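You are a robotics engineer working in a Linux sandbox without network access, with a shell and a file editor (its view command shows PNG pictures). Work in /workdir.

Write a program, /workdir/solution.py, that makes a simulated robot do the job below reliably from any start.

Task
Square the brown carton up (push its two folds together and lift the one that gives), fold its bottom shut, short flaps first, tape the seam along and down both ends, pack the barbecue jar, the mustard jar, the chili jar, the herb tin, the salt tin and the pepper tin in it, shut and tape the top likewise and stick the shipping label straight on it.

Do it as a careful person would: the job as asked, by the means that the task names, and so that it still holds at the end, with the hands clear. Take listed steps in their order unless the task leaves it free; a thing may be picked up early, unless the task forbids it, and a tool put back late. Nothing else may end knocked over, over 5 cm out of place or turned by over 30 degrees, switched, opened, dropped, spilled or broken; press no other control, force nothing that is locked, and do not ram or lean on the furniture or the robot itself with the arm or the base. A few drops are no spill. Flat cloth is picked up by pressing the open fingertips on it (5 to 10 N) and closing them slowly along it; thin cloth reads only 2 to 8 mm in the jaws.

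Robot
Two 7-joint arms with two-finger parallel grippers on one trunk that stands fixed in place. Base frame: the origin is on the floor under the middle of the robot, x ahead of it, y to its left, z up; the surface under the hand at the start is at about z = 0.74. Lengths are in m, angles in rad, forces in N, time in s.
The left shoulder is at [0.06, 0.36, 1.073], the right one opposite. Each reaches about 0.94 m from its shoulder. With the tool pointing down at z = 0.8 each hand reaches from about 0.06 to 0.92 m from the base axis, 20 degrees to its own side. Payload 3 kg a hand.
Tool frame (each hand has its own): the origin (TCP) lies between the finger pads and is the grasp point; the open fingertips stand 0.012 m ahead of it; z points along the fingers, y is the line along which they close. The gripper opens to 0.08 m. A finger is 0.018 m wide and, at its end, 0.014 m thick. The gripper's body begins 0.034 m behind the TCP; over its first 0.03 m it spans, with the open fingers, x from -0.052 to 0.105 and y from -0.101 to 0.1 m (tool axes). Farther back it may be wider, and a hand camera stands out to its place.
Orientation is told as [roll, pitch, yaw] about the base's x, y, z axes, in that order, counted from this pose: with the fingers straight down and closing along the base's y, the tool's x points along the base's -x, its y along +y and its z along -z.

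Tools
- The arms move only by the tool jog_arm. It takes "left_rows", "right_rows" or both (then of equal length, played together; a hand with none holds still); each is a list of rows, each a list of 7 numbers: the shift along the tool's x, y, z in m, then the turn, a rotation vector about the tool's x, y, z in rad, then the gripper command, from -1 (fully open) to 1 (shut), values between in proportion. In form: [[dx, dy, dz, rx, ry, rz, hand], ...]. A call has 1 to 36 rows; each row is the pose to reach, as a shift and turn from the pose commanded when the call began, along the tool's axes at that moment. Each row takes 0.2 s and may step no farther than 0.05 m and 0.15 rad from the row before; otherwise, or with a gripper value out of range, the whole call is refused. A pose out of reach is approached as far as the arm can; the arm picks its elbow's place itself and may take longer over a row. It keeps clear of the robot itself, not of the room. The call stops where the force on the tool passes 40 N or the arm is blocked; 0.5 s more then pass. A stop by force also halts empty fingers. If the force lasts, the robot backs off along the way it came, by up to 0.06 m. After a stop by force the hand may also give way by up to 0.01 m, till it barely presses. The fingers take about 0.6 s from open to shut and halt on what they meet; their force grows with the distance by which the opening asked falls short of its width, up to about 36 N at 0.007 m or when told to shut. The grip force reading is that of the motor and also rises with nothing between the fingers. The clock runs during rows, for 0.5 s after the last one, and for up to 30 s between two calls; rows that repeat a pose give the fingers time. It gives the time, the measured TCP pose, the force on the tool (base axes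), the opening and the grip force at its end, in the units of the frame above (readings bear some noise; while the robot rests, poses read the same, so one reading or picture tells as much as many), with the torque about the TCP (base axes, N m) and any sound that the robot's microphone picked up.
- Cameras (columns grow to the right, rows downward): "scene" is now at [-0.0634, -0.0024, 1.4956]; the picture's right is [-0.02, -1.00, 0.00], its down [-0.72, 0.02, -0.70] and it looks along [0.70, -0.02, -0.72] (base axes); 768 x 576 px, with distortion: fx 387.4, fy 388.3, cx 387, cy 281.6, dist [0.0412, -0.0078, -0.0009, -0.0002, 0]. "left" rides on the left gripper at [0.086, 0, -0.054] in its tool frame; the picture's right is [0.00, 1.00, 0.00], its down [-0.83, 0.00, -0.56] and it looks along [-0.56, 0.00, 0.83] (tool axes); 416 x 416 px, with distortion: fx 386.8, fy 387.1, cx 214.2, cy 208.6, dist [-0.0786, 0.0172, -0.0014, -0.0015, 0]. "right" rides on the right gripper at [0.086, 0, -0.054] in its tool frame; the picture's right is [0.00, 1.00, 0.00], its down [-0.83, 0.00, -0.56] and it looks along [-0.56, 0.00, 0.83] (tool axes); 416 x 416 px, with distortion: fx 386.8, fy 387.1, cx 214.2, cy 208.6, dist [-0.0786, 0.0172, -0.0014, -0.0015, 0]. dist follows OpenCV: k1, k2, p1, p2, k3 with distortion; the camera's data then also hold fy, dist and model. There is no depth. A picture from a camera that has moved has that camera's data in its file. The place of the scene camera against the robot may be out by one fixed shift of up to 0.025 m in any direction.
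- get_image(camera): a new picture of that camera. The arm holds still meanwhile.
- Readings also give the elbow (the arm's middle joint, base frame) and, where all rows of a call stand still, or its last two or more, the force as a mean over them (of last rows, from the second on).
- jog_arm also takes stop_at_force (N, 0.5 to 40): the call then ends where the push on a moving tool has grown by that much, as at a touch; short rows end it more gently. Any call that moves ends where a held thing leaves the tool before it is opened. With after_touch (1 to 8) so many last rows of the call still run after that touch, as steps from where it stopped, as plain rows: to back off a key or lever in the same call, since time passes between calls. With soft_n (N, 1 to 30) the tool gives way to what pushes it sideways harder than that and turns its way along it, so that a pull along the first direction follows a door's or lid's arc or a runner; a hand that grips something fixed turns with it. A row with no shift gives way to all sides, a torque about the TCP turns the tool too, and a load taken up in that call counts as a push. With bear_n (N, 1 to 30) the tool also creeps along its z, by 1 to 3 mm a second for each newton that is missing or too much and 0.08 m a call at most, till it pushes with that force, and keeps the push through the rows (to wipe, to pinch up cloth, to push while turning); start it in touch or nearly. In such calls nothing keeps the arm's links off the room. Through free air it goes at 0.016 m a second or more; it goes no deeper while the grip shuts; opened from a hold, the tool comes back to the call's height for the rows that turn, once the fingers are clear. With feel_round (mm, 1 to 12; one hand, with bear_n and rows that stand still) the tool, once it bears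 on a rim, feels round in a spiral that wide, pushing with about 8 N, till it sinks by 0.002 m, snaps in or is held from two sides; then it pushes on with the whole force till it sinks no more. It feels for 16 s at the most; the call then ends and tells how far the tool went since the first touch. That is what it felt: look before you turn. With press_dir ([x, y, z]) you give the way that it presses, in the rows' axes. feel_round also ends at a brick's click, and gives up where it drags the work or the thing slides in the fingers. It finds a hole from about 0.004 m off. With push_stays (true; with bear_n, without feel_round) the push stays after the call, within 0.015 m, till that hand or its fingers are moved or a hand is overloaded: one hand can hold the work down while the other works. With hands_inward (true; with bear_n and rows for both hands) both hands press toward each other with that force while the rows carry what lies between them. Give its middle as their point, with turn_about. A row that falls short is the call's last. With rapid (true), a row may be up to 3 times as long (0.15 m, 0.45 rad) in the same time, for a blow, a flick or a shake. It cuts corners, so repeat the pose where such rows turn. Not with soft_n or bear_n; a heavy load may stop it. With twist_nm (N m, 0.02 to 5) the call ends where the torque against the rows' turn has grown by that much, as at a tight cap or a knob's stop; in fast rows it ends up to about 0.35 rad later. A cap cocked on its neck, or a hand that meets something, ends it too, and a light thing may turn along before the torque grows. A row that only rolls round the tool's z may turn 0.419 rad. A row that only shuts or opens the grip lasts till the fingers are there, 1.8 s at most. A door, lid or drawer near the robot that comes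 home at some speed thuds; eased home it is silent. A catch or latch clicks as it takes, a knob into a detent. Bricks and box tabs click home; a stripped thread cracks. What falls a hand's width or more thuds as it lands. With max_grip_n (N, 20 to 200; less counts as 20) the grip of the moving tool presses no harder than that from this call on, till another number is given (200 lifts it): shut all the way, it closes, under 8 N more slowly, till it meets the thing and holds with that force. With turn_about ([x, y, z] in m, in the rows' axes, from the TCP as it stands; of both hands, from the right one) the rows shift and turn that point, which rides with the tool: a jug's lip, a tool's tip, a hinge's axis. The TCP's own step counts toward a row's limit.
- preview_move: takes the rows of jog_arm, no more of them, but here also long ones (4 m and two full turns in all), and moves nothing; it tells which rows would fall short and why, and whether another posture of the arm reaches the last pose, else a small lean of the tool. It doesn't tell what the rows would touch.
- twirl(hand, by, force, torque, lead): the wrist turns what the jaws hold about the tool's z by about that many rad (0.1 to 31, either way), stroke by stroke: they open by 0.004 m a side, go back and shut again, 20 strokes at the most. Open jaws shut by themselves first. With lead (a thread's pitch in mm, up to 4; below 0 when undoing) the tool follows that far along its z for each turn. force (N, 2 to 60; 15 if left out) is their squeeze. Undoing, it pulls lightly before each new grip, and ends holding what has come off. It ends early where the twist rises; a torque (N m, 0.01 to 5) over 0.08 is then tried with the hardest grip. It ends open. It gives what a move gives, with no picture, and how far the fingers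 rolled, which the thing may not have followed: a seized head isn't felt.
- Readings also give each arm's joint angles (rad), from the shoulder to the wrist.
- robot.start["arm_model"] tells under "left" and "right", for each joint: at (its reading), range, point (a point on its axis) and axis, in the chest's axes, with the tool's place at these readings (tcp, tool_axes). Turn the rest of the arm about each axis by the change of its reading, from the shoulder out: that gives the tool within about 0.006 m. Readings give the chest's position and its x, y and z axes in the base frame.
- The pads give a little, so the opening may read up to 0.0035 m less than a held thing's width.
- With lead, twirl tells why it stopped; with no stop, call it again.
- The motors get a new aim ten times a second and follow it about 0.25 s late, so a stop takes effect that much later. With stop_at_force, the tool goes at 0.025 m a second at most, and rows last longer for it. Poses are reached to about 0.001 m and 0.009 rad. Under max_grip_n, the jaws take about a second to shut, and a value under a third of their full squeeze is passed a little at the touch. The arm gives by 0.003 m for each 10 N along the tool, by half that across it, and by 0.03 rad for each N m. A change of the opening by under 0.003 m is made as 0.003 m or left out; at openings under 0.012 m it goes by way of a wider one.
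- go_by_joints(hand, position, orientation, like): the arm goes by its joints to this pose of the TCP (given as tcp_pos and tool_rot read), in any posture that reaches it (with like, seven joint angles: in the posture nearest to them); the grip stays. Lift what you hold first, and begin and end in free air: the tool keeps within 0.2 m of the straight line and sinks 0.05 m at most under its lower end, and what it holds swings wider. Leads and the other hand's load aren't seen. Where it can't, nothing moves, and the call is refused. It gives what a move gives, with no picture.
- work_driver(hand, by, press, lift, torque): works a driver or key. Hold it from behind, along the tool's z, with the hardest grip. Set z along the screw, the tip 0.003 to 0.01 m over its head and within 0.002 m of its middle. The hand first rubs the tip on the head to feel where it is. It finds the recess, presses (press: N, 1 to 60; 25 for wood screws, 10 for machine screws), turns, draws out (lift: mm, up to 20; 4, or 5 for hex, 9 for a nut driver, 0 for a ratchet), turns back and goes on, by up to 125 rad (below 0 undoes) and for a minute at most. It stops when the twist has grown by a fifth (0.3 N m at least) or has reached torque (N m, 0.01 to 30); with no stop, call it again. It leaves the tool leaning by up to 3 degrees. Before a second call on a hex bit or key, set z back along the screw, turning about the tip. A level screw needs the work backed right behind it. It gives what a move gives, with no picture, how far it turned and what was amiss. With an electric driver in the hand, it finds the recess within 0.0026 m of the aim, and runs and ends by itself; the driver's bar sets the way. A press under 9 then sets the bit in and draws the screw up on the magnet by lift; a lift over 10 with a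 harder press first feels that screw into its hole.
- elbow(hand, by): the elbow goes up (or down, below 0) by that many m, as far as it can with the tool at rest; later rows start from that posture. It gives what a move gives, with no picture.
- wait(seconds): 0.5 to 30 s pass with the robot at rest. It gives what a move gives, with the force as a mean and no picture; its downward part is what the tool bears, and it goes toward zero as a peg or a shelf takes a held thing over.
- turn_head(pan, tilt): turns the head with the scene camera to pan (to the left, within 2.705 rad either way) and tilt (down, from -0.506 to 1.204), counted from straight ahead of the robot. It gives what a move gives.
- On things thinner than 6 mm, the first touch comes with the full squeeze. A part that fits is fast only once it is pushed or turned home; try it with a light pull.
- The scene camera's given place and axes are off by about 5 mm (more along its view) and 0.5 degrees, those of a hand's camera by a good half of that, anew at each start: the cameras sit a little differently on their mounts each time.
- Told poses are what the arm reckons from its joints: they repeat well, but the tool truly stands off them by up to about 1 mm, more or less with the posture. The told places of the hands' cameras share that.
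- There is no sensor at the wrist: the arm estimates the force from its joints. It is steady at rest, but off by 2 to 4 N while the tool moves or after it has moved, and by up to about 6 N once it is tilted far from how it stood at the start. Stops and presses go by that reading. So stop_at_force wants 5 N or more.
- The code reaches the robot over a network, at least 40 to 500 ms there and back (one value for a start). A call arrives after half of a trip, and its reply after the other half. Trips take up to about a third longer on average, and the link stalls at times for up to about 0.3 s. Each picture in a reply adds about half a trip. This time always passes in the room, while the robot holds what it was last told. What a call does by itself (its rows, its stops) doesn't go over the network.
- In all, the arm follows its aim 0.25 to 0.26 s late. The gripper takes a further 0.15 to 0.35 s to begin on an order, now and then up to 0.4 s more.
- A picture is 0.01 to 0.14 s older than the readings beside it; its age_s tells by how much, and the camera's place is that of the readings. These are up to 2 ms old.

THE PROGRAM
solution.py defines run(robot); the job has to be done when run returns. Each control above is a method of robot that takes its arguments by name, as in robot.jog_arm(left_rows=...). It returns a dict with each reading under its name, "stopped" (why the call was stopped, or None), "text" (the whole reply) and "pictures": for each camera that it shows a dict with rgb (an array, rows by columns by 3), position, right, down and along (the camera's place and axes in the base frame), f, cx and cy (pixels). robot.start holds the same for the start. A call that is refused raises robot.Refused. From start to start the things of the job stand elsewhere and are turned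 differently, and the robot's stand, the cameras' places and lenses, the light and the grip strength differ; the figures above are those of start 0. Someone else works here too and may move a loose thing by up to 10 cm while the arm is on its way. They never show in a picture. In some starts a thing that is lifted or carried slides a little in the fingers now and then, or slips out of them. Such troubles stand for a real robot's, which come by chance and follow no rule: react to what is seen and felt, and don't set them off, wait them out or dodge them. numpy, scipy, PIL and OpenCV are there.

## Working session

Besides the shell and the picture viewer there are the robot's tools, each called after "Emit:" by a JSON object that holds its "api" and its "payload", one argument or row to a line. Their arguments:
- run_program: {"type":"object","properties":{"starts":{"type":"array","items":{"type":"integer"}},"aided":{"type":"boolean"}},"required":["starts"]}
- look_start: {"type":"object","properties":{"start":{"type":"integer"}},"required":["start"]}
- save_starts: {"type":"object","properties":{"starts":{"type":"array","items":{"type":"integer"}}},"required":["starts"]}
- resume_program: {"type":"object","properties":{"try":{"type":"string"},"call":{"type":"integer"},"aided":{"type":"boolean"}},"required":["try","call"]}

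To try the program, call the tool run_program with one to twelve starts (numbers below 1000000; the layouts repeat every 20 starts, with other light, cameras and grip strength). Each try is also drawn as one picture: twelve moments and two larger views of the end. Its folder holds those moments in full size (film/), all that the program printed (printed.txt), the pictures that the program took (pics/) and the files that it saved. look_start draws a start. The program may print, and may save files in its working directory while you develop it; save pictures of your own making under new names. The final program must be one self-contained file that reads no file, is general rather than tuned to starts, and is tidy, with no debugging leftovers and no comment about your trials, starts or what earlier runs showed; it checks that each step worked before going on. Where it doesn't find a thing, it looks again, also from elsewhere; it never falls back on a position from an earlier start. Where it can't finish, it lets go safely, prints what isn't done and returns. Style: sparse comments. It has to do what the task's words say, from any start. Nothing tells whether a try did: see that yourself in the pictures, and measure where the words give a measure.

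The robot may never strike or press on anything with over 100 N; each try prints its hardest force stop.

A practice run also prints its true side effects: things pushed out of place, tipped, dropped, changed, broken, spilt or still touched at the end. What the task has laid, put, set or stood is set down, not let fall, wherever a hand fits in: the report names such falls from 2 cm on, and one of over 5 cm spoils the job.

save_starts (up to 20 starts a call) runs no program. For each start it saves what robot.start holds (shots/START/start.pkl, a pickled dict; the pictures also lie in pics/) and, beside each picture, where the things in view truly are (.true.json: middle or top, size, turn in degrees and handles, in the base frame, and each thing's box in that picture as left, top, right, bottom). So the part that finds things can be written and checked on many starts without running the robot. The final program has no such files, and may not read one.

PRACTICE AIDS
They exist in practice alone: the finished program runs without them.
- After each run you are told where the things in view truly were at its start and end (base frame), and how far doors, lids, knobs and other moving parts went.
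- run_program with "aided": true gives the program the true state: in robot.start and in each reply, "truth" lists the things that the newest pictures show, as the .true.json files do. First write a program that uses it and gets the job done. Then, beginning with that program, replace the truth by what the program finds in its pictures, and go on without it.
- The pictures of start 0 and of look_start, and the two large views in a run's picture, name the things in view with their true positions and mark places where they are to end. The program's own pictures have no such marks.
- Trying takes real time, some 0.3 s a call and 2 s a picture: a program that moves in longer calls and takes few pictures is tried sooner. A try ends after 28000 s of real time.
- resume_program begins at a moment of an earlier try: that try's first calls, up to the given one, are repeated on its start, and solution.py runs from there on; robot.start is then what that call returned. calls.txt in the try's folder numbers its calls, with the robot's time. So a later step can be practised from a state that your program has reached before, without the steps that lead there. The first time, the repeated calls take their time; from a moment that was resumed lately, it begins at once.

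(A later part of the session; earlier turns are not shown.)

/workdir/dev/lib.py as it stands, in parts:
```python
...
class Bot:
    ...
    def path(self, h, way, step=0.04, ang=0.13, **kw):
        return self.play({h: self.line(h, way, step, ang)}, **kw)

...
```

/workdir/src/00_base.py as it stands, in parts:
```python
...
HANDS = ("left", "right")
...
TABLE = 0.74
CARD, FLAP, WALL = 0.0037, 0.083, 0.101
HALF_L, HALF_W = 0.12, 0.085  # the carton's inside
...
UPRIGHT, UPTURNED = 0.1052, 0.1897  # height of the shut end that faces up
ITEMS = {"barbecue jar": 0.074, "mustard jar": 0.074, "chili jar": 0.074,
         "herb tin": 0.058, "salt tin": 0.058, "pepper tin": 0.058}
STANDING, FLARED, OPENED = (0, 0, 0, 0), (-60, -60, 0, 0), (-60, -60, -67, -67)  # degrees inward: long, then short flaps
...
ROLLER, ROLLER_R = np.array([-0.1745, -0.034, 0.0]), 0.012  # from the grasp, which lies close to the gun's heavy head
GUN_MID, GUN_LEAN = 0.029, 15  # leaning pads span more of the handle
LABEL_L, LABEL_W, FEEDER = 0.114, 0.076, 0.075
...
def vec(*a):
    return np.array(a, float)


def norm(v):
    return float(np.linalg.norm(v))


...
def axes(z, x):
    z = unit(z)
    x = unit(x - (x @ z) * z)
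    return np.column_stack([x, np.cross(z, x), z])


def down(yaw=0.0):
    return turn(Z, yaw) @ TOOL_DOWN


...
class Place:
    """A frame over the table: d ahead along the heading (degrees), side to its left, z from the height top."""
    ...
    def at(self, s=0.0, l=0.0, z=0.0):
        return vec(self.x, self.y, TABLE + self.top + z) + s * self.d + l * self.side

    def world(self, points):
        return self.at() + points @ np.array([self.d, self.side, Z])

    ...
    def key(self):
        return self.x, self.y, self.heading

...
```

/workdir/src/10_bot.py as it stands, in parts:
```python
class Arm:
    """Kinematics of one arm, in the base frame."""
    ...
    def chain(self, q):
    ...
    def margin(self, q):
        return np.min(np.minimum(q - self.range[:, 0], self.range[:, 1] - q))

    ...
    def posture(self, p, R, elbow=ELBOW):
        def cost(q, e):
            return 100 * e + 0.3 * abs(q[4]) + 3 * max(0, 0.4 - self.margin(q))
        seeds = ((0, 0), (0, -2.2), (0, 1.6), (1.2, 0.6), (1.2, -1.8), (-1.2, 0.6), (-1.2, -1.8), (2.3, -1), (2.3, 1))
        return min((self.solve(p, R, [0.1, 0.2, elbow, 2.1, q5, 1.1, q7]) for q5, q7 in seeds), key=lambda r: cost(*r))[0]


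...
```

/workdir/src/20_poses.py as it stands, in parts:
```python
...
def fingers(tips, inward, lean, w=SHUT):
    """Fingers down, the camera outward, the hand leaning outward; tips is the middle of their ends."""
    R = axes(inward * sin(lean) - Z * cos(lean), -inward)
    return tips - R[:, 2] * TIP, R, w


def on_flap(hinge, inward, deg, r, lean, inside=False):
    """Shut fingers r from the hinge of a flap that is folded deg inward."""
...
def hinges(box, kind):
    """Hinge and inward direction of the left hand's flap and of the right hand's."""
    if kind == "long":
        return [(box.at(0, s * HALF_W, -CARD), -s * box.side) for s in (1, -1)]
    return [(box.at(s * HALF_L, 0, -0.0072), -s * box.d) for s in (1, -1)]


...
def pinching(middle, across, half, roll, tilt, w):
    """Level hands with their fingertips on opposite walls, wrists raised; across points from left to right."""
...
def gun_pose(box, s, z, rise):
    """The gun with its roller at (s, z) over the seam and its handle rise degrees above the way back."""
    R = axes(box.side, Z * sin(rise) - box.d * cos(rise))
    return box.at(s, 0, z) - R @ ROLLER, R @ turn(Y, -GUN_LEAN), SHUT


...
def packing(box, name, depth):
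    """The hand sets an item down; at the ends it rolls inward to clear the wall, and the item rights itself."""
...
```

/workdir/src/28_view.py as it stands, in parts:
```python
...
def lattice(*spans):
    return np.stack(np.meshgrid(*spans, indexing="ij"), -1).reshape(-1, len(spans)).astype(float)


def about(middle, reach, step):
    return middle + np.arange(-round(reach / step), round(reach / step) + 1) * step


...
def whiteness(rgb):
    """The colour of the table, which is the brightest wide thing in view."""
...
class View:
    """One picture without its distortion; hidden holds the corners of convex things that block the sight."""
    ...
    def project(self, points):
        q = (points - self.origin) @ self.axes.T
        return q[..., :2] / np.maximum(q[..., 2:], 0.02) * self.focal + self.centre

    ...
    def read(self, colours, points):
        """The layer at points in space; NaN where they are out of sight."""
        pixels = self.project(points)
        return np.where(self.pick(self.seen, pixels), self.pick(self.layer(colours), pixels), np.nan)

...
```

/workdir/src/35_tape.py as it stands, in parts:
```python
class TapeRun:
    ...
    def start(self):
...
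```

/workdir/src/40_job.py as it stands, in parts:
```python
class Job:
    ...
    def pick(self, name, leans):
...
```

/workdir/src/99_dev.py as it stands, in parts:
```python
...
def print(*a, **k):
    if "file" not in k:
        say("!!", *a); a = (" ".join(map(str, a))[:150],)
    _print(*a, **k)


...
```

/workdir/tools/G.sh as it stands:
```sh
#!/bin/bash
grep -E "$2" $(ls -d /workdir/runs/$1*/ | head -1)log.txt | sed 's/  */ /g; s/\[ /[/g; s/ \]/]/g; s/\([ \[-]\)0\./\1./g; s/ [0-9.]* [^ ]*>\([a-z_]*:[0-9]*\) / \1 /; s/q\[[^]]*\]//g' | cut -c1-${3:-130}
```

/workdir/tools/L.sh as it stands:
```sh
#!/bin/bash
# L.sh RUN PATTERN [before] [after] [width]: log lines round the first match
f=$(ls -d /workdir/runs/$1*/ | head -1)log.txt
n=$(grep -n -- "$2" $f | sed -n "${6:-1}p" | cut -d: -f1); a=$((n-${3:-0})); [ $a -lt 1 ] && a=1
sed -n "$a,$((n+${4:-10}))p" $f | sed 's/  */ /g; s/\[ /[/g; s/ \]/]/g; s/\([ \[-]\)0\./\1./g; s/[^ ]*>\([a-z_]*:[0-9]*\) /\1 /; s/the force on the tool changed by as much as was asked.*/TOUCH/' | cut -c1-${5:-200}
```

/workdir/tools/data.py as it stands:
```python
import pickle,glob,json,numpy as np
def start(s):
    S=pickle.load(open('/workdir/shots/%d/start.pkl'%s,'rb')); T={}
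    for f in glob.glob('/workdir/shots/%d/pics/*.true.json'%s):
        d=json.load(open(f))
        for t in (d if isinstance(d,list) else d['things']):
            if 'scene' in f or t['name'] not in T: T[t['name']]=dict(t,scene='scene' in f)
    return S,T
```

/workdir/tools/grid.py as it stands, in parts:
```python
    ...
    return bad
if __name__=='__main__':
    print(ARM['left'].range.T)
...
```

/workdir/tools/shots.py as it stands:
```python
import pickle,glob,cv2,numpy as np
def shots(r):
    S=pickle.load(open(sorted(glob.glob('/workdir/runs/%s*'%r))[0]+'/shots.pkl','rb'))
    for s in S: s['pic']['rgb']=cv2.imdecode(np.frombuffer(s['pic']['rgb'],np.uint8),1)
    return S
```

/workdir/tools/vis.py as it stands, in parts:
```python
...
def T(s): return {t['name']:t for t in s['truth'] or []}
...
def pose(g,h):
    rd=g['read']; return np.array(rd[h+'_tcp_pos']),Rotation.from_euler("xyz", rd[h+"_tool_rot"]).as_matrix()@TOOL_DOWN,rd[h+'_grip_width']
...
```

View /workdir/v/a.png

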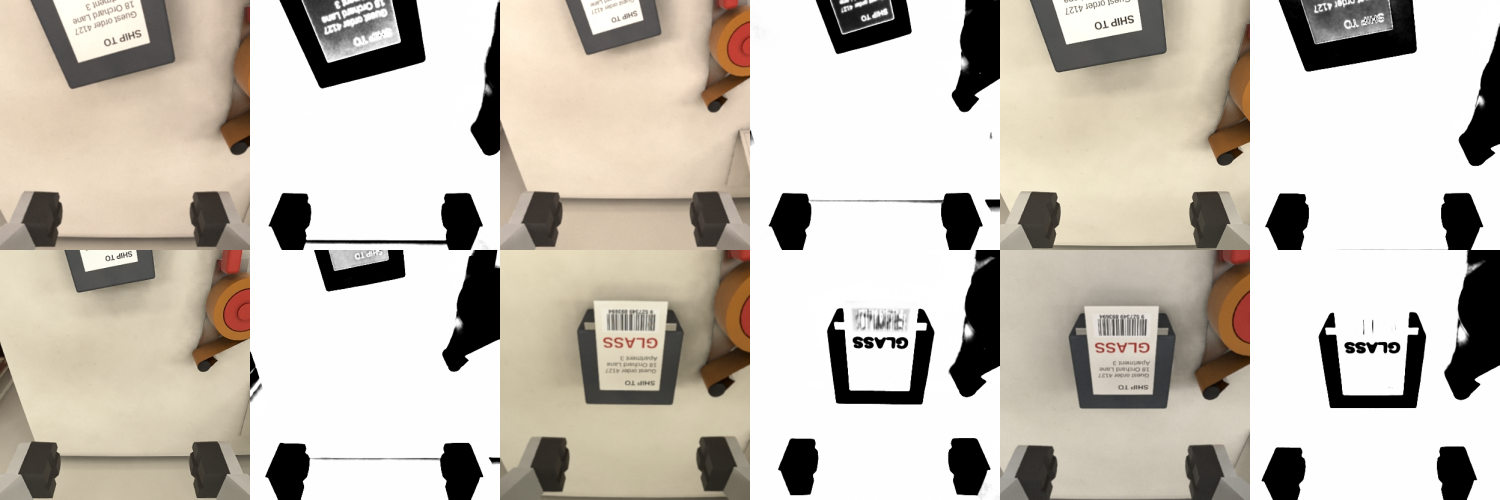

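```bash
cd /workdir && tools/L.sh 065_start8 "out of reach" 7 1 330 | cut -c1-330; tools/L.sh 065_start13 "doesn't cover" 3 5 200 | grep -E "see|!!"; tools/L.sh 065_start8 "see label" 0 0 200 2;  grep -n "see label" runs/065_start8/log.txt | head -5 | cut -c1-100; ls shots | tr '\n' ' '
```

```text
 350 711.6 hold_box:1417 | l [.448 -.008 .943] F[-3 -1 16] w0.0746 q[.9 .1 . 2.4 1.5 .1 -1.6]
 351 713.2 hold_box:1418 | l [.449 -.008 .943] F[-4 0 19] w0.0746 q[.9 .1 . 2.4 1.5 .1 -1.6]
 352 715.7 tape:1444 | r [.499 -.056 1.108] F[0 0 8] w0.0218 q[.2 .1 . 2.2 1.3 1.6 .3]
 353 718.3 tape:1444 | r [.42 -.103 1.093] F[-1 0 6] w0.0218 q[.2 -.1 -. 2.5 1.3 1.6 .] >> heard: rip, rip
 354 719.4 tape:1444 | r [.419 -.103 1.093] F[-2 -1 9] w0.0218 q[.2 -.1 -. 2.5 1.3 1.6 .]
 355 722.1 tape:1444 | r [.351 -.144 1.084] F[-1 0 7] w0.0218 q[.1 -.4 -.1 2.7 1.2 1.6 -.1] >> heard: rip, rip
 356 724.5 tape:1444 | r [.297 -.175 1.081] F[0 0 8] w0.0218 q[.1 -.5 -.1 2.9 1.1 1.7 -.1] >> heard: rip, rip
 357 727.0 tape:1445 | r [.246 -.207 1.039] F[12 2 -2] w0.0221 q[-.5 -.6 .3 3. 1.1 1.9 -.6] >> right hand out of reach, approached as far as the arm can: row 8 (row 8: the arm would meet the robot's body; short by .009 m and .017 rad) >> the right upper arm leant on something, up to 13 N
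!! tape the bottom: a move fell short (out of reach)
 see box [.55 -.033 24.613] L0.97 S0.74 .73 err 4 mm .6 deg [91. 78. 90. 90.] | bw=92.1 lw=87.9 rw=87.9
!! tape the bottom: the tape doesn't cover the seam and both ends
 see box [.55 -.033 24.593] L0.94 S0.73 .74 err 4 mm .6 deg [91. 79. 90. 90.] | bw=92.1 lw=87.9 rw=87.9
 see label NONE L0.39 S0.25 .25 
24:   see label  NONE L0.50 S0.39 0.39  
268:   see label  NONE L0.39 S0.25 0.25  
270:   see label  NONE L0.44 S0.30 0.30  
275:   see label  [ 0.5   -0.59  16.266] L0.49 S0.62 0.62 err 2 mm 0.3 deg 
279:   see label  [ 0.497 -0.589 15.544] L0.60 S0.63 0.63 err 0 mm -0.5 deg 
0 1 10 11 12 13 14 15 16 17 18 19 2 3 4 5 6 7 8 9 
```

```bash
cd /workdir; ls tools dev; for s in 4 6 8 9 10 11 12 13; do echo -n "$s: "; grep -E "see (table|leaflet)" runs/065_start$s/log.txt | sed 's/  */ /g; s/ [SL][01]\..*//' | tr '\n' ' '; grep "see box" runs/065_start$s/log.txt | sed -n 3p | sed 's/  */ /g; s/ [SL][01]\..*//' | tr '\n' ' '; grep "tape:1445" runs/065_start$s/log.txt | grep " r " | head -1 | sed 's/.*q\[/q[/; s/>>.*//; s/  */ /g'; echo; done | grep .
```

```text
dev:
e1.py
e10.py
e11.py
e12.py
e13.py
e14.py
e15.py
e16.py
e17.py
e18.py
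e19.py
e2.py
e20.py
e21.py
e22.py
e23.py
e24.py
e3.py
e4.py
e5.py
e6.py
e7.py
e8.py
e9.py
flap.py
gun.py
gun_watch.py
kin.py
lib.py
sq.py
turn.py
x_tails.py

tools:
G.sh
L.sh
cam.py
data.py
ed.py
fake.py
grid.py
last.sh
log.sh
montage.py
off.py
pics.py
shots.py
vis.py
4:  see table [ 0.383 -0.091 0.138]  see leaflet [ 0.875 -0.042 0. ] 0.98   see box [ 0.569 -0.029 21.453] q[ 0.2 -0.4 -0.1 3. 1.5 1.5 -0.6]
6:  see table [ 0.433 -0.105 0.035]  see leaflet [ 0.877 -0.032 -12. ] 0.93   see box [ 0.57 -0.031 21.246] q[ 0.2 -0.4 -0.1 3. 1.5 1.4 -0.6]
8:  see table [ 0.283 -0.154 0.252]  see leaflet [ 0.767 -0.096 8. ] 0.96   see box [ 0.503 -0.055 31.384] q[-0.5 -0.6 0.3 3. 1.1 1.9 -0.6] 
9:  see table [ 0.283 -0.2 0.147]  see leaflet [ 0.727 -0.142 8. ] 0.98   see box [ 0.501 -0.053 32.074] 
10:  see table [ 0.384 -0.05 -0.672]  see leaflet [ 0.876 -0.008 4. ] 1.00   see box [ 0.57 0.001 19.387] q[ 0.3 -0.4 0. 3. 1.7 1.4 -0.6]
11:  see table [ 0.234 -0.146 -0.125]  see leaflet [ 0.686 -0.115 12. ] 0.98   see box [ 0.46 -0.02 36.773] q[ 0.1 -0.5 -0.3 3. 1. 1.7 -0.6]
12:  see table [ 0.335 -0.15 0.246]  see leaflet [ 0.811 -0.028 16. ] 0.94   see box [ 0.554 -0.041 23.348] q[ 0.1 -0.5 -0.1 3. 1.4 1.5 -0.6]
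13:  see table [ 0.334 -0.097 0.037]  see leaflet [ 0.818 -0.056 4. ] 0.98   see box [ 0.554 -0.043 23.58 ] q[ 0.1 -0.5 -0.1 3. 1.4 1.5 -0.6]
```

```bash
cd /workdir && cat > /tmp/t5.py <<'E'
import sys; sys.path.insert(0,'/workdir/tools')
from vis import *
st=start(0); A={h:Arm(st,h) for h in HANDS}
print(A['right'].range.T)
def sol(h,p,R,el=0.2):
    a=A[h]; q=a.posture(p,R,el); e=norm(a.chain(q)[0]-p); pts=a.chain(q)[2]; return q,e,norm(p-R[:,2]*WR-a.point[1])
a=A['right']; p,R,pts,_=a.chain(a.at); WR=norm(p-pts[5]); print('wrist',WR,pts[4]-pts[5])
def wd(h,pose): return norm(pose[0]-pose[1][:,2]*WR-A[h].point[1])
for q4 in (0.5,1.0,2.7,2.8,2.9,3.0):
    q=a.at.copy(); q[3]=q4; pts=a.chain(q)[2]; print(q4,round(norm(pts[5]-pts[1]),3),end='; ')
print()
W=HALF_L+CARD+ROLLER_R
def rule(x,y): return 28-(x-.52)*140-(y+.03)*70
for x,y,dh in [(x,y,dh) for x,y in ((.46,-.02),(.5,-.052),(.5,0),(.53,-.06),(.57,-.03),(.57,.03),(.46,.03)) for dh in (0,6)]:
    out=[]
    for top in (UPTURNED,UPRIGHT):
        b=Place(x,y,rule(x,y)+dh,top)
        out+=[wd('right',gun_pose(b,-W-.007,z,r)) for z,r in ((-.012,25),(-.046,24),(-.046,34))]
    out+=[wd('right',gun_pose(b,W+.012,-.046,88))]
    (hf,nf),(hn,nn)=hinges(b,'short')
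    out+=[wd('left',on_flap(hf,nf,-118,.06,0,True)),wd('right',on_flap(hn,nn,-118,.06,0,True)),wd('right',on_flap(hn,nn,103,.052,15)),wd('right',(b.at(-.2,0,.13),down()))]
    print(x,y,round(b.heading),np.array(out))
E
python3 /tmp/t5.py
```

```text
Traceback (most recent call last):
  File "/tmp/t5.py", line 3, in <module>
    st=start(0); A={h:Arm(st,h) for h in HANDS}
                      ~~~^^^^^^
  File "<string>", line 116, in __init__
TypeError: tuple indices must be integers or slices, not str
```

```bash
cd /workdir && sed -i 's/st=start(0);/st=start(0)[0];/' /tmp/t5.py && python3 /tmp/t5.py
```

```text
[[-2.862 -1.728 -2.862  0.105 -2.862 -0.576 -3.648]
 [ 2.862  1.728  2.862  3.037  2.862  3.124  2.077]]
wrist 0.22495441829450613 [0. 0. 0.]
0.5 0.719; 1.0 0.694; 2.7 0.321; 2.8 0.289; 2.9 0.257; 3.0 0.225; 
0.46 -0.02 36 [0.255 0.26  0.272 0.277 0.292 0.294 0.72  0.61  0.352 0.397 0.35 ]
0.46 -0.02 42 [0.296 0.301 0.311 0.315 0.329 0.331 0.736 0.593 0.351 0.397 0.349]
0.5 -0.052 32 [0.277 0.281 0.294 0.297 0.311 0.314 0.737 0.669 0.363 0.409 0.361]
0.5 -0.052 38 [0.318 0.322 0.333 0.336 0.349 0.351 0.753 0.652 0.363 0.409 0.361]
0.5 0 29 [0.248 0.253 0.269 0.271 0.286 0.291 0.742 0.655 0.399 0.443 0.395]
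0.5 0 35 [0.286 0.29  0.305 0.306 0.32  0.325 0.761 0.64  0.395 0.441 0.391]
0.53 -0.06 29 [0.283 0.287 0.301 0.303 0.317 0.321 0.753 0.709 0.384 0.43  0.38 ]
0.53 -0.06 35 [0.324 0.328 0.34  0.341 0.354 0.358 0.77  0.693 0.384 0.429 0.38 ]
0.57 -0.03 21 [0.273 0.277 0.294 0.293 0.307 0.315 0.775 0.749 0.439 0.483 0.433]
0.57 -0.03 27 [0.308 0.312 0.328 0.326 0.339 0.346 0.794 0.735 0.435 0.48  0.428]
0.57 0.03 17 [0.263 0.267 0.286 0.284 0.299 0.307 0.776 0.733 0.483 0.524 0.478]
0.57 0.03 23 [0.289 0.292 0.311 0.308 0.321 0.331 0.798 0.721 0.475 0.519 0.469]
0.46 0.03 32 [0.232 0.237 0.253 0.255 0.272 0.276 0.728 0.597 0.39  0.434 0.387]
0.46 0.03 38 [0.269 0.274 0.288 0.29  0.305 0.309 0.747 0.582 0.386 0.431 0.382]
```

```bash
cd /workdir && cat > /tmp/t5.py <<'E'
import sys; sys.path.insert(0,'/workdir/tools')
from vis import *
st=start(0)[0]; A={h:Arm(st,h) for h in HANDS}
a=A['right']; print(a.point.round(3), a.at)
W=HALF_L+CARD+ROLLER_R
def rule(x,y): return 28-(x-.52)*140-(y+.03)*70
def q4(h,pose,el=0.2):
    q=A[h].posture(pose[0],pose[1],el); e=norm(A[h].chain(q)[0]-pose[0]); return round(q[3],2) if e<.002 else -round(e,3)
b=Place(.569,-.029,21.4,UPTURNED); p=gun_pose(b,-W-.007,-.012,25); print(p[0],A['right'].posture(*p[:2],-0.1))
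for x,y,dh in [(x,y,dh) for x,y in ((.46,-.02),(.5,-.052),(.5,0),(.53,-.06),(.57,-.03),(.57,.03),(.46,.03)) for dh in (0,6)]:
    out=[]
    b=Place(x,y,rule(x,y)+dh,UPTURNED)
    out+=[q4('right',gun_pose(b,-W-.007,z,r),0) for z,r in ((-.012,25),(-.012,35))]
    for top in (UPTURNED,UPRIGHT):
        b.top=top
        out+=[q4('right',gun_pose(b,W+.012,-.046,88),0)]
    (hf,nf),(hn,nn)=hinges(b,'short')
    out+=[q4('left',on_flap(hf,nf,-118,.06,0,True)),q4('right',on_flap(hn,nn,-118,.06,0,True))]
    print(x,y,round(b.heading),np.array(out))
E
python3 /tmp/t5.py
```

```text
[[ 0.06  -0.36   1.073]
 [ 0.06  -0.36   1.073]
 [ 0.035 -0.37   1.388]
 [ 0.108 -0.332  1.395]
 [ 0.451 -0.154  1.323]
 [ 0.451 -0.154  1.323]
 [ 0.529 -0.114  1.216]] [ 0.393 -0.085  0.088  2.052  0.008  1.175  0.477]
[ 0.302 -0.134  1.022] [ 0.208 -0.431 -0.1    2.993  1.473  1.454 -0.565]
0.46 -0.02 36 [-0.019  3.     1.4    1.4    1.99   2.87 ]
0.46 -0.02 42 [2.91 2.87 1.29 1.3  2.05 2.87]
0.5 -0.052 32 [2.98 2.93 1.29 1.3  1.73 2.84]
0.5 -0.052 38 [2.85 2.8  1.18 1.19 1.8  2.84]
0.5 0 29 [-0.034 -0.002  1.26   1.26   1.79   2.73 ]
0.5 0 35 [2.96 2.9  1.13 1.13 1.86 2.74]
0.53 -0.06 29 [2.97 2.91 1.19 1.19 1.52 2.77]
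0.53 -0.06 35 [2.83 2.78 1.05 1.06 1.61 2.77]
0.57 -0.03 21 [3.   2.93 1.01 1.01 1.27 2.6 ]
0.57 -0.03 27 [2.89 2.83 0.8  0.81 1.37 2.61]
0.57 0.03 17 [2.98 2.9  0.99 0.98 1.38 2.45]
0.57 0.03 23 [2.93 2.86 0.73 0.73 1.45 2.48]
0.46 0.03 32 [-0.063 -0.027  1.35   1.35   2.04   2.75 ]
0.46 0.03 38 [-0.002  2.95   1.23   1.23   2.1    2.77 ]
```

```bash
cd /workdir && cat > /tmp/t5.py <<'E'
import sys; sys.path.insert(0,'/workdir/tools')
from vis import *
st=start(0)[0]; A={h:Arm(st,h) for h in HANDS}
W=HALF_L+CARD+ROLLER_R
a=A['right']; p,R,pts,_=a.chain(a.at); 
def span(q4):
    q=a.at.copy(); q[3]=q4; pts=a.chain(q)[2]; return norm(pts[5]-pts[1])
LO,HI=span(3.0),span(0.55); print(LO,HI)
def dist(h,pose):
    """shoulder to wrist, with the wrist's offset toward the shoulder"""
    q=A[h].posture(pose[0],pose[1],0.1); pc,Rc,pts,_=A[h].chain(q); d=norm(pts[5]-pts[1]); e=norm(pc-pose[0])
    m=min(d-LO,HI-d)-e; qq=q.copy(); qq[3]=1.5
    return m, A[h].margin(qq)
def poses(x,y,hd,rise):
    b=Place(x,y,hd,UPTURNED); u=Place(x,y,hd,UPRIGHT); P={}
    P['near']='right',gun_pose(b,-W-.007,-.012,rise); P['far']='right',gun_pose(b,W+.012,-.046,88)
    (hf,nf),(hn,nn)=hinges(u,'short')
    P['flL']='left',on_flap(hf,nf,-118,.06,0,True); P['flR']='right',on_flap(hn,nn,-118,.06,0,True)
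    P['tapedL']='left',(b.at(.2,0,.13),axes(-Z,b.d)); P['tapedR']='right',(b.at(-.2,0,.13),axes(-Z,-b.d))
    P['hold']='left',fingers(b.at(0,.06,.005),-b.side,35)
    for k,(z,r) in enumerate(((.104,180),(.2,90),(.085,0))):
        l,rr=pinching(vec(x,y,TABLE+z),-b.side,HALF_W+.026,r,12,.07); P['pl%d'%k]='left',l; P['pr%d'%k]='right',rr
    for n in ('barbecue jar','salt tin'): P[n[:4]]='left',packing(u,n,.005)
    return P
if __name__=='__main__':
  first=True
  for x in (.46,.5,.54,.57):
    for y in (-.07,-.03,.01):
      for hd in np.round(28-(x-.52)*140-(y+.03)*70)+np.array([0,5,10]):
        P=poses(x,y,hd,30); r={k:dist(*v) for k,v in P.items()}
        w=sorted(r,key=lambda k:r[k][0])[:3]; j=min(r,key=lambda k:r[k][1])
        print(x,y,int(hd),' '.join('%s %d'%(k,r[k][0]*1000) for k in w),'| %s %.2f'%(j,r[j][1]))
E
timeout 550 python3 /tmp/t5.py
```

```text
0.22465668039701023 0.7186875317209636
0.46 -0.07 39 flR 10 pl1 16 near 31 | pl0 0.03
0.46 -0.07 44 pl1 -2 flR 12 pl0 22 | pl0 0.03
0.46 -0.07 49 pl0 -8 flR 17 pl1 28 | pl0 0.03
0.46 -0.03 36 near -3 pl1 17 flR 34 | pl0 0.10
0.46 -0.03 41 pl1 -4 pl0 31 near 33 | pl0 0.03
0.46 -0.03 46 pl1 -34 pl0 0 pl2 7 | pl0 0.03
0.46 0.01 34 near -29 pl1 3 pl0 41 | pl0 0.32
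0.46 0.01 39 pl1 -11 near 12 pl0 29 | pl0 0.13
0.46 0.01 44 pl1 -24 pl0 9 pl2 19 | pl0 0.03
0.5 -0.07 34 near 32 flR 42 far 60 | pl0 0.13
0.5 -0.07 39 flR 43 far 48 pl1 59 | pl0 0.03
0.5 -0.07 44 pl1 29 far 36 flR 47 | pl0 0.03
0.5 -0.03 31 near 0 far 57 pl1 63 | pl0 0.34
0.5 -0.03 36 near 36 far 44 pl1 51 | pl0 0.18
0.5 -0.03 41 far 31 pl1 39 flR 66 | pl0 0.03
0.5 0.01 28 near -25 far 53 pl1 59 | pl0 0.56
0.5 0.01 33 near 11 far 39 pl1 42 | pl0 0.40
0.5 0.01 38 far 26 pl1 29 near 44 | pl0 0.23
0.54 -0.07 28 near 27 tapedL 40 far 41 | pl2 0.39
0.54 -0.07 33 far 28 tapedL 54 near 62 | pl0 0.23
0.54 -0.07 38 far 16 tapedL 69 pr2 73 | pl0 0.07
0.54 -0.03 25 near 2 far 40 tapedL 49 | pl2 0.58
0.54 -0.03 30 far 26 near 34 tapedL 62 | pl2 0.43
0.54 -0.03 35 far 13 near 67 tapedL 76 | pl0 0.27
0.54 0.01 22 near -7 far 38 tapedL 57 | pl0 0.67
0.54 0.01 27 near 17 far 23 tapedL 69 | pl0 0.63
0.54 0.01 32 far 10 near 45 pl1 81 | pl0 0.48
0.57 -0.07 24 tapedL 4 far 25 near 30 | pl1 0.55
0.57 -0.07 29 far 12 tapedL 17 flL 57 | pl2 0.40
0.57 -0.07 34 far 1 tapedL 31 pr2 65 | pl2 0.25
0.57 -0.03 21 near 11 tapedL 13 far 26 | pl0 0.72
0.57 -0.03 26 far 12 tapedL 26 near 39 | pl2 0.58
0.57 -0.03 31 far 0 tapedL 39 near 70 | pl2 0.43
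0.57 0.01 18 near 10 tapedL 22 far 25 | pl0 0.75
0.57 0.01 23 far 10 near 28 tapedL 33 | far 0.69
0.57 0.01 28 far -2 tapedL 45 near 52 | far 0.50
```

```bash
cd /workdir && cat tools/data.py | head -30; cat > /tmp/t6.py <<'E'
import sys; sys.path.insert(0,'/workdir/tools')
from vis import *
import json
for k in range(20):
    st,tr=start(k)[:2]
    t=tr['scene'] if 'scene' in tr else tr
    t={a['name']:a for a in t} if isinstance(t,list) else t
    g=t.get('red tape gun'); l=t.get('shipping label'); f=t.get('brown carton inside'); le=t.get('leaflet')
    h=f['yaw']+90; fl=Place(*Place(*f['top'][:2],h).at(0.045,-0.085)[:2],h)
    print(k,'flat',np.array(fl.key()),'gun',g and np.array([*g['centre'][:2],g['yaw']]),'lab',l and np.array([*l['centre'][:2],l['yaw']+90]),'leaf',le and round(le['centre'][0]-.075,3))
E
python3 /tmp/t6.py | sed 's/  */ /g'
```

```text
import pickle,glob,json,numpy as np
def start(s):
    S=pickle.load(open('/workdir/shots/%d/start.pkl'%s,'rb')); T={}
    for f in glob.glob('/workdir/shots/%d/pics/*.true.json'%s):
        d=json.load(open(f))
        for t in (d if isinstance(d,list) else d['things']):
            if 'scene' in f or t['name'] not in T: T[t['name']]=dict(t,scene='scene' in f)
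    return S,T
0 flat [ 0.554 0.009 29. ] gun [ 0.575 -0.31 0. ] lab [ 0.65 -0.486 -1. ] leaf None
1 flat [ 0.579 -0.046 6. ] gun None lab [ 0.626 -0.569 -9. ] leaf None
2 flat [0.535 0.05 0. ] gun None lab [ 0.61 -0.41 0. ] leaf None
3 flat [0.585 0.05 0. ] gun None lab [ 0.66 -0.41 0. ] leaf None
4 flat [ 0.585 -0.05 0. ] gun [ 0.584 -0.361 10. ] lab [ 0.66 -0.51 0. ] leaf None
5 flat [ 0.485 -0.1 0. ] gun None lab [ 0.56 -0.56 0. ] leaf None
6 flat [ 0.666 -0.084 -8. ] gun None lab [ 0.583 -0.546 30. ] leaf None
7 flat [ 0.635 -0.05 0. ] gun None lab [ 0.71 -0.51 0. ] leaf None
8 flat [ 0.472 -0.106 11. ] gun [ 0.548 -0.378 12. ] lab [ 0.498 -0.589 16. ] leaf 0.788
9 flat [ 0.442 -0.158 -12. ] gun None lab [ 0.446 -0.664 10. ] leaf 0.751
10 flat [0.585 0. 0. ] gun None lab [ 0.66 -0.46 0. ] leaf None
11 flat [ 0.44 -0.118 15. ] gun None lab [ 0.437 -0.573 -9. ] leaf 0.706
12 flat [ 0.489 -0.114 7. ] gun [ 0.589 -0.385 1. ] lab [ 0.642 -0.609 24. ] leaf None
13 flat [ 0.535 -0.05 0. ] gun [ 0.534 -0.361 10. ] lab [ 0.61 -0.51 0. ] leaf None
14 flat [ 0.585 -0.1 0. ] gun [ 0.584 -0.411 10. ] lab [ 0.66 -0.56 0. ] leaf None
15 flat [0.46 0.028 6. ] gun None lab [ 0.54 -0.457 -8. ] leaf 0.761
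16 flat [ 0.585 -0.1 0. ] gun None lab [ 0.66 -0.56 0. ] leaf None
17 flat [ 0.462 -0.01 -8. ] gun None lab [ 0.524 -0.514 38. ] leaf None
18 flat [0.485 0.05 0. ] gun None lab [ 0.56 -0.41 0. ] leaf None
19 flat [ 0.5 -0.03 17. ] gun [ 0.602 -0.307 -1. ] lab [ 0.64 -0.495 -1. ] leaf 0.849
```

```bash
cd /workdir && sed -i 's/^GUN_MID, GUN_LEAN = 0.029, 15/GUN_MID, GUN_LEAN = 0.029, 12/' src/00_base.py && cat > /tmp/t7.py <<'E'
exec(open('/tmp/t5.py').read().split("if __name__")[0])
import sys
xs=eval(sys.argv[1])
for x,ys in xs:
    for y in ys:
      out=[]
      for dh in (0,3,6,9):
        hd=28-(x-.52)*140-(y+.03)*70+dh
        P=poses(x,y,hd,35); r={k:dist(*P[k]) for k in ('near','far','flR','tapedL','pl0','pl1','pl2')}
        w=sorted(r,key=lambda k:r[k][0])[:2]; j=min(r,key=lambda k:r[k][1])
        out.append('%d: %s j%.2f'%(round(hd),' '.join('%s %d'%(k,r[k][0]*1000) for k in w),r[j][1]))
      print(x,y,' | '.join(out))
E
(python3 /tmp/t7.py "[(.46,(-.04,-.02,.02)),(.48,(-.05,-.02,.02)),(.5,(-.055,-.02,.02))]" > /tmp/o1 & python3 /tmp/t7.py "[(.53,(-.06,-.02,.02)),(.55,(-.06,-.02,.02)),(.57,(-.04,-.01,.02))]" > /tmp/o2; wait); cat /tmp/o1 /tmp/o2
```

```text
0.22465668039701023 0.7186875317209636
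0.46 -0.04 37: pl1 21 near 26 j0.03 | 40: pl1 2 flR 28 j0.03 | 43: pl1 -17 pl0 20 j0.03 | 46: pl1 -22 pl0 1 j0.03
0.46 -0.02 36: near 12 pl1 13 j0.15 | 39: pl1 8 near 33 j0.04 | 42: pl1 -10 pl0 26 j0.03 | 45: pl1 -30 pl0 7 j0.03
0.46 0.02 33: near -8 pl1 3 j0.39 | 36: pl1 -6 near 11 j0.29 | 39: pl1 -18 pl0 25 j0.18 | 42: pl1 -28 pl0 20 j0.05
0.48 -0.05 35: near 33 flR 37 j0.12 | 38: flR 37 pl1 39 j0.03 | 41: pl1 20 flR 38 j0.03 | 44: pl1 1 pl0 38 j0.03
0.48 -0.02 33: near 13 pl1 36 j0.28 | 36: pl1 29 near 34 j0.18 | 39: pl1 24 far 49 j0.07 | 42: pl1 10 far 42 j0.03
0.48 0.02 30: near -3 pl1 31 j0.51 | 33: near 14 pl1 21 j0.41 | 36: pl1 12 near 33 j0.31 | 39: pl1 4 far 35 j0.20
0.5 -0.055 33: near 36 flR 51 j0.22 | 36: flR 51 far 51 j0.12 | 39: far 44 flR 51 j0.03 | 42: far 36 pl1 40 j0.03
0.5 -0.02 30: near 15 far 56 j0.40 | 33: near 35 far 48 j0.30 | 36: far 40 pl1 46 j0.20 | 39: far 32 pl1 40 j0.10
0.5 0.02 27: near 2 far 52 j0.57 | 30: near 18 far 43 j0.52 | 33: far 35 near 35 j0.43 | 36: far 26 pl1 29 j0.33
0.22465668039701023 0.7186875317209636
0.53 -0.06 29: near 41 far 44 j0.38 | 32: far 37 near 60 j0.28 | 35: far 29 tapedL 72 j0.19 | 38: far 22 flR 73 j0.09
0.53 -0.02 26: near 20 far 43 j0.57 | 29: far 34 near 38 j0.48 | 32: far 26 near 56 j0.38 | 35: far 18 pl1 75 j0.29
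0.53 0.02 23: near 13 far 40 j0.65 | 26: near 26 far 31 j0.62 | 29: far 22 near 41 j0.59 | 32: far 14 near 58 j0.50
0.55 -0.06 26: tapedL 30 far 35 j0.49 | 29: far 27 tapedL 39 j0.40 | 32: far 19 tapedL 47 j0.31 | 35: far 12 tapedL 55 j0.21
0.55 -0.02 23: near 25 far 34 j0.67 | 26: far 25 near 41 j0.58 | 29: far 17 tapedL 55 j0.49 | 32: far 9 tapedL 63 j0.40
0.55 0.02 20: near 22 far 31 j0.70 | 23: far 22 near 33 j0.67 | 26: far 14 near 47 j0.65 | 29: far 6 near 62 j0.60
0.57 -0.04 22: tapedL 11 far 25 j0.68 | 25: far 17 tapedL 18 j0.60 | 28: far 9 tapedL 26 j0.51 | 31: far 2 tapedL 34 j0.42
0.57 -0.01 20: tapedL 18 far 25 j0.73 | 23: far 16 tapedL 25 j0.71 | 26: far 8 tapedL 32 j0.64 | 29: far 0 tapedL 40 j0.54
0.57 0.02 18: far 24 tapedL 24 j0.76 | 21: far 15 tapedL 31 j0.72 | 24: far 6 tapedL 38 j0.64 | 27: far -1 tapedL 45 j0.49
```

```bash
cd /workdir && cat > /tmp/t8.py <<'E'
import sys; sys.path.insert(0,'/workdir/tools')
from vis import *
for k in range(20):
    st,t=start(k); pic=st['pictures']['scene']; W=whiteness(pic['rgb']); v=View(pic,W,np.zeros(3)); l=t['shipping label']
    pl=Place(*l['centre'][:2],l['yaw']+90); px=v.project(pl.world(lattice(about(0,.045,.005),about(0,.028,.004),[FEEDER])))
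    rgb=v.pick(v.rgb,px).T; b=rgb[:,1]>np.percentile(rgb[:,1],70)
    print(k,W.round(),np.median(v.pick(v.tint,px).T[b],0).round(2),np.median(rgb[b].max(1)).round(2),end=' ; ' if k%2==0 else '\n')
for r in ('065_start8','065_start13','065_start4','065_start6','065_start10','065_start11','065_start12'):
    print(r[4:],end=' ')
    for s in [s for s in shots(r) if s.get('what')=='label' and s['cam']!='scene' and 'shipping label' in T(s)]:
        v=View(s['pic'],s['white'][s['cam']],np.zeros(3)); l=T(s)['shipping label']
        pl=Place(*l['centre'][:2],l['yaw']+90); px=v.project(pl.world(lattice(about(0,.045,.005),about(0,.028,.004),[l['centre'][2]-TABLE])))
        px=px[v.pick(v.seen,px)>0]
        if len(px)<60: continue
        rgb=v.pick(v.rgb,px).T; b=rgb[:,1]>np.percentile(rgb[:,1],60)
        print(s['cam'][0],np.median(v.pick(v.tint,px).T[b],0).round(2),np.median(rgb[b].max(1)).round(2),end=' ')
    print()
E
python3 /tmp/t8.py | sed 's/  */ /g; s/0\././g'
```

```text
0 [217. 20. 172.] [-.01 .04] 1.1 ; 1 [235. 223. 201.] [-.02 .04] 1.1
2 [227. 217. 192.] [-.01 .02] 1.07 ; 3 [218. 206. 184.] [. .02] 1.06
4 [21. 205. 196.] [. .01] 1.09 ; 5 [201. 19. 175.] [-. .01] 1.1
6 [231. 23. 214.] [-. .04] 1.07 ; 7 [255. 255. 254.] [ . -.] 1.0
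8 [242. 225. 203.] [-.06 .06] 1.17 ; 9 [236. 217. 19.] [-.05 .06] 1.16
10 [238. 23. 21.] [-.01 .02] 1.03 ; 11 [21. 205. 187.] [-.01 .05] 1.2
12 [209. 197. 176.] [-.02 .03] 1.17 ; 13 [24. 216. 187.] [-.04 .04] 1.13
14 [208. 203. 192.] [-.01 .02] 1.11 ; 15 [207. 201. 177.] [-.02 .03] 1.14
16 [211. 198. 178.] [-. .01] 1.12 ; 17 [225. 214. 197.] [-.02 .03] 1.12
18 [171. 159. 144.] [-.01 .03] 1.14 ; 19 [249. 234. 212.] [-.02 .03] 1.03
start8 r [-.08 .05] 1.19 r [-.09 .1 ] 1.26 r [-.09 .06] 1.21 r [-.02 .03] 1.09 r [-.08 .04] 1.18 r [-.07 .03] 1.16 
start13 r [-.01 .03] 1.12 r [-.01 .03] 1.18 r [-.01 .03] 1.2 r [-.01 .04] 1.26 
start4 r [-. .02] 1.15 r [-.01 .02] 1.28 r [-.01 .02] 1.17 l [-.01 .03] 1.27 r [-.01 .03] 1.24 
start6 r [-.01 .04] 1.24 r [-.01 .04] 1.16 r [-.01 .04] 1.15 l [-.01 .05] 1.19 r [-.01 .04] 1.22 
start10 r [-. .02] 1.0 r [-. .02] 1.01 r [-. .02] 1.06 l [-.01 .04] 1.11 r [-.01 .04] 1.09 
start11 r [-.01 .04] 1.1 r [-.01 .04] 1.2 r [-.01 .04] 1.2 r [-.01 .04] 1.07 l [-.02 .05] 1.22 r [-.01 .04] 1.1 
start12 r [-.01 .04] 1.29 r [-.01 .04] 1.36 r [-.01 .04] 1.39 l [-.02 .03] 1.05 r [-.03 .05] 1.47 
```

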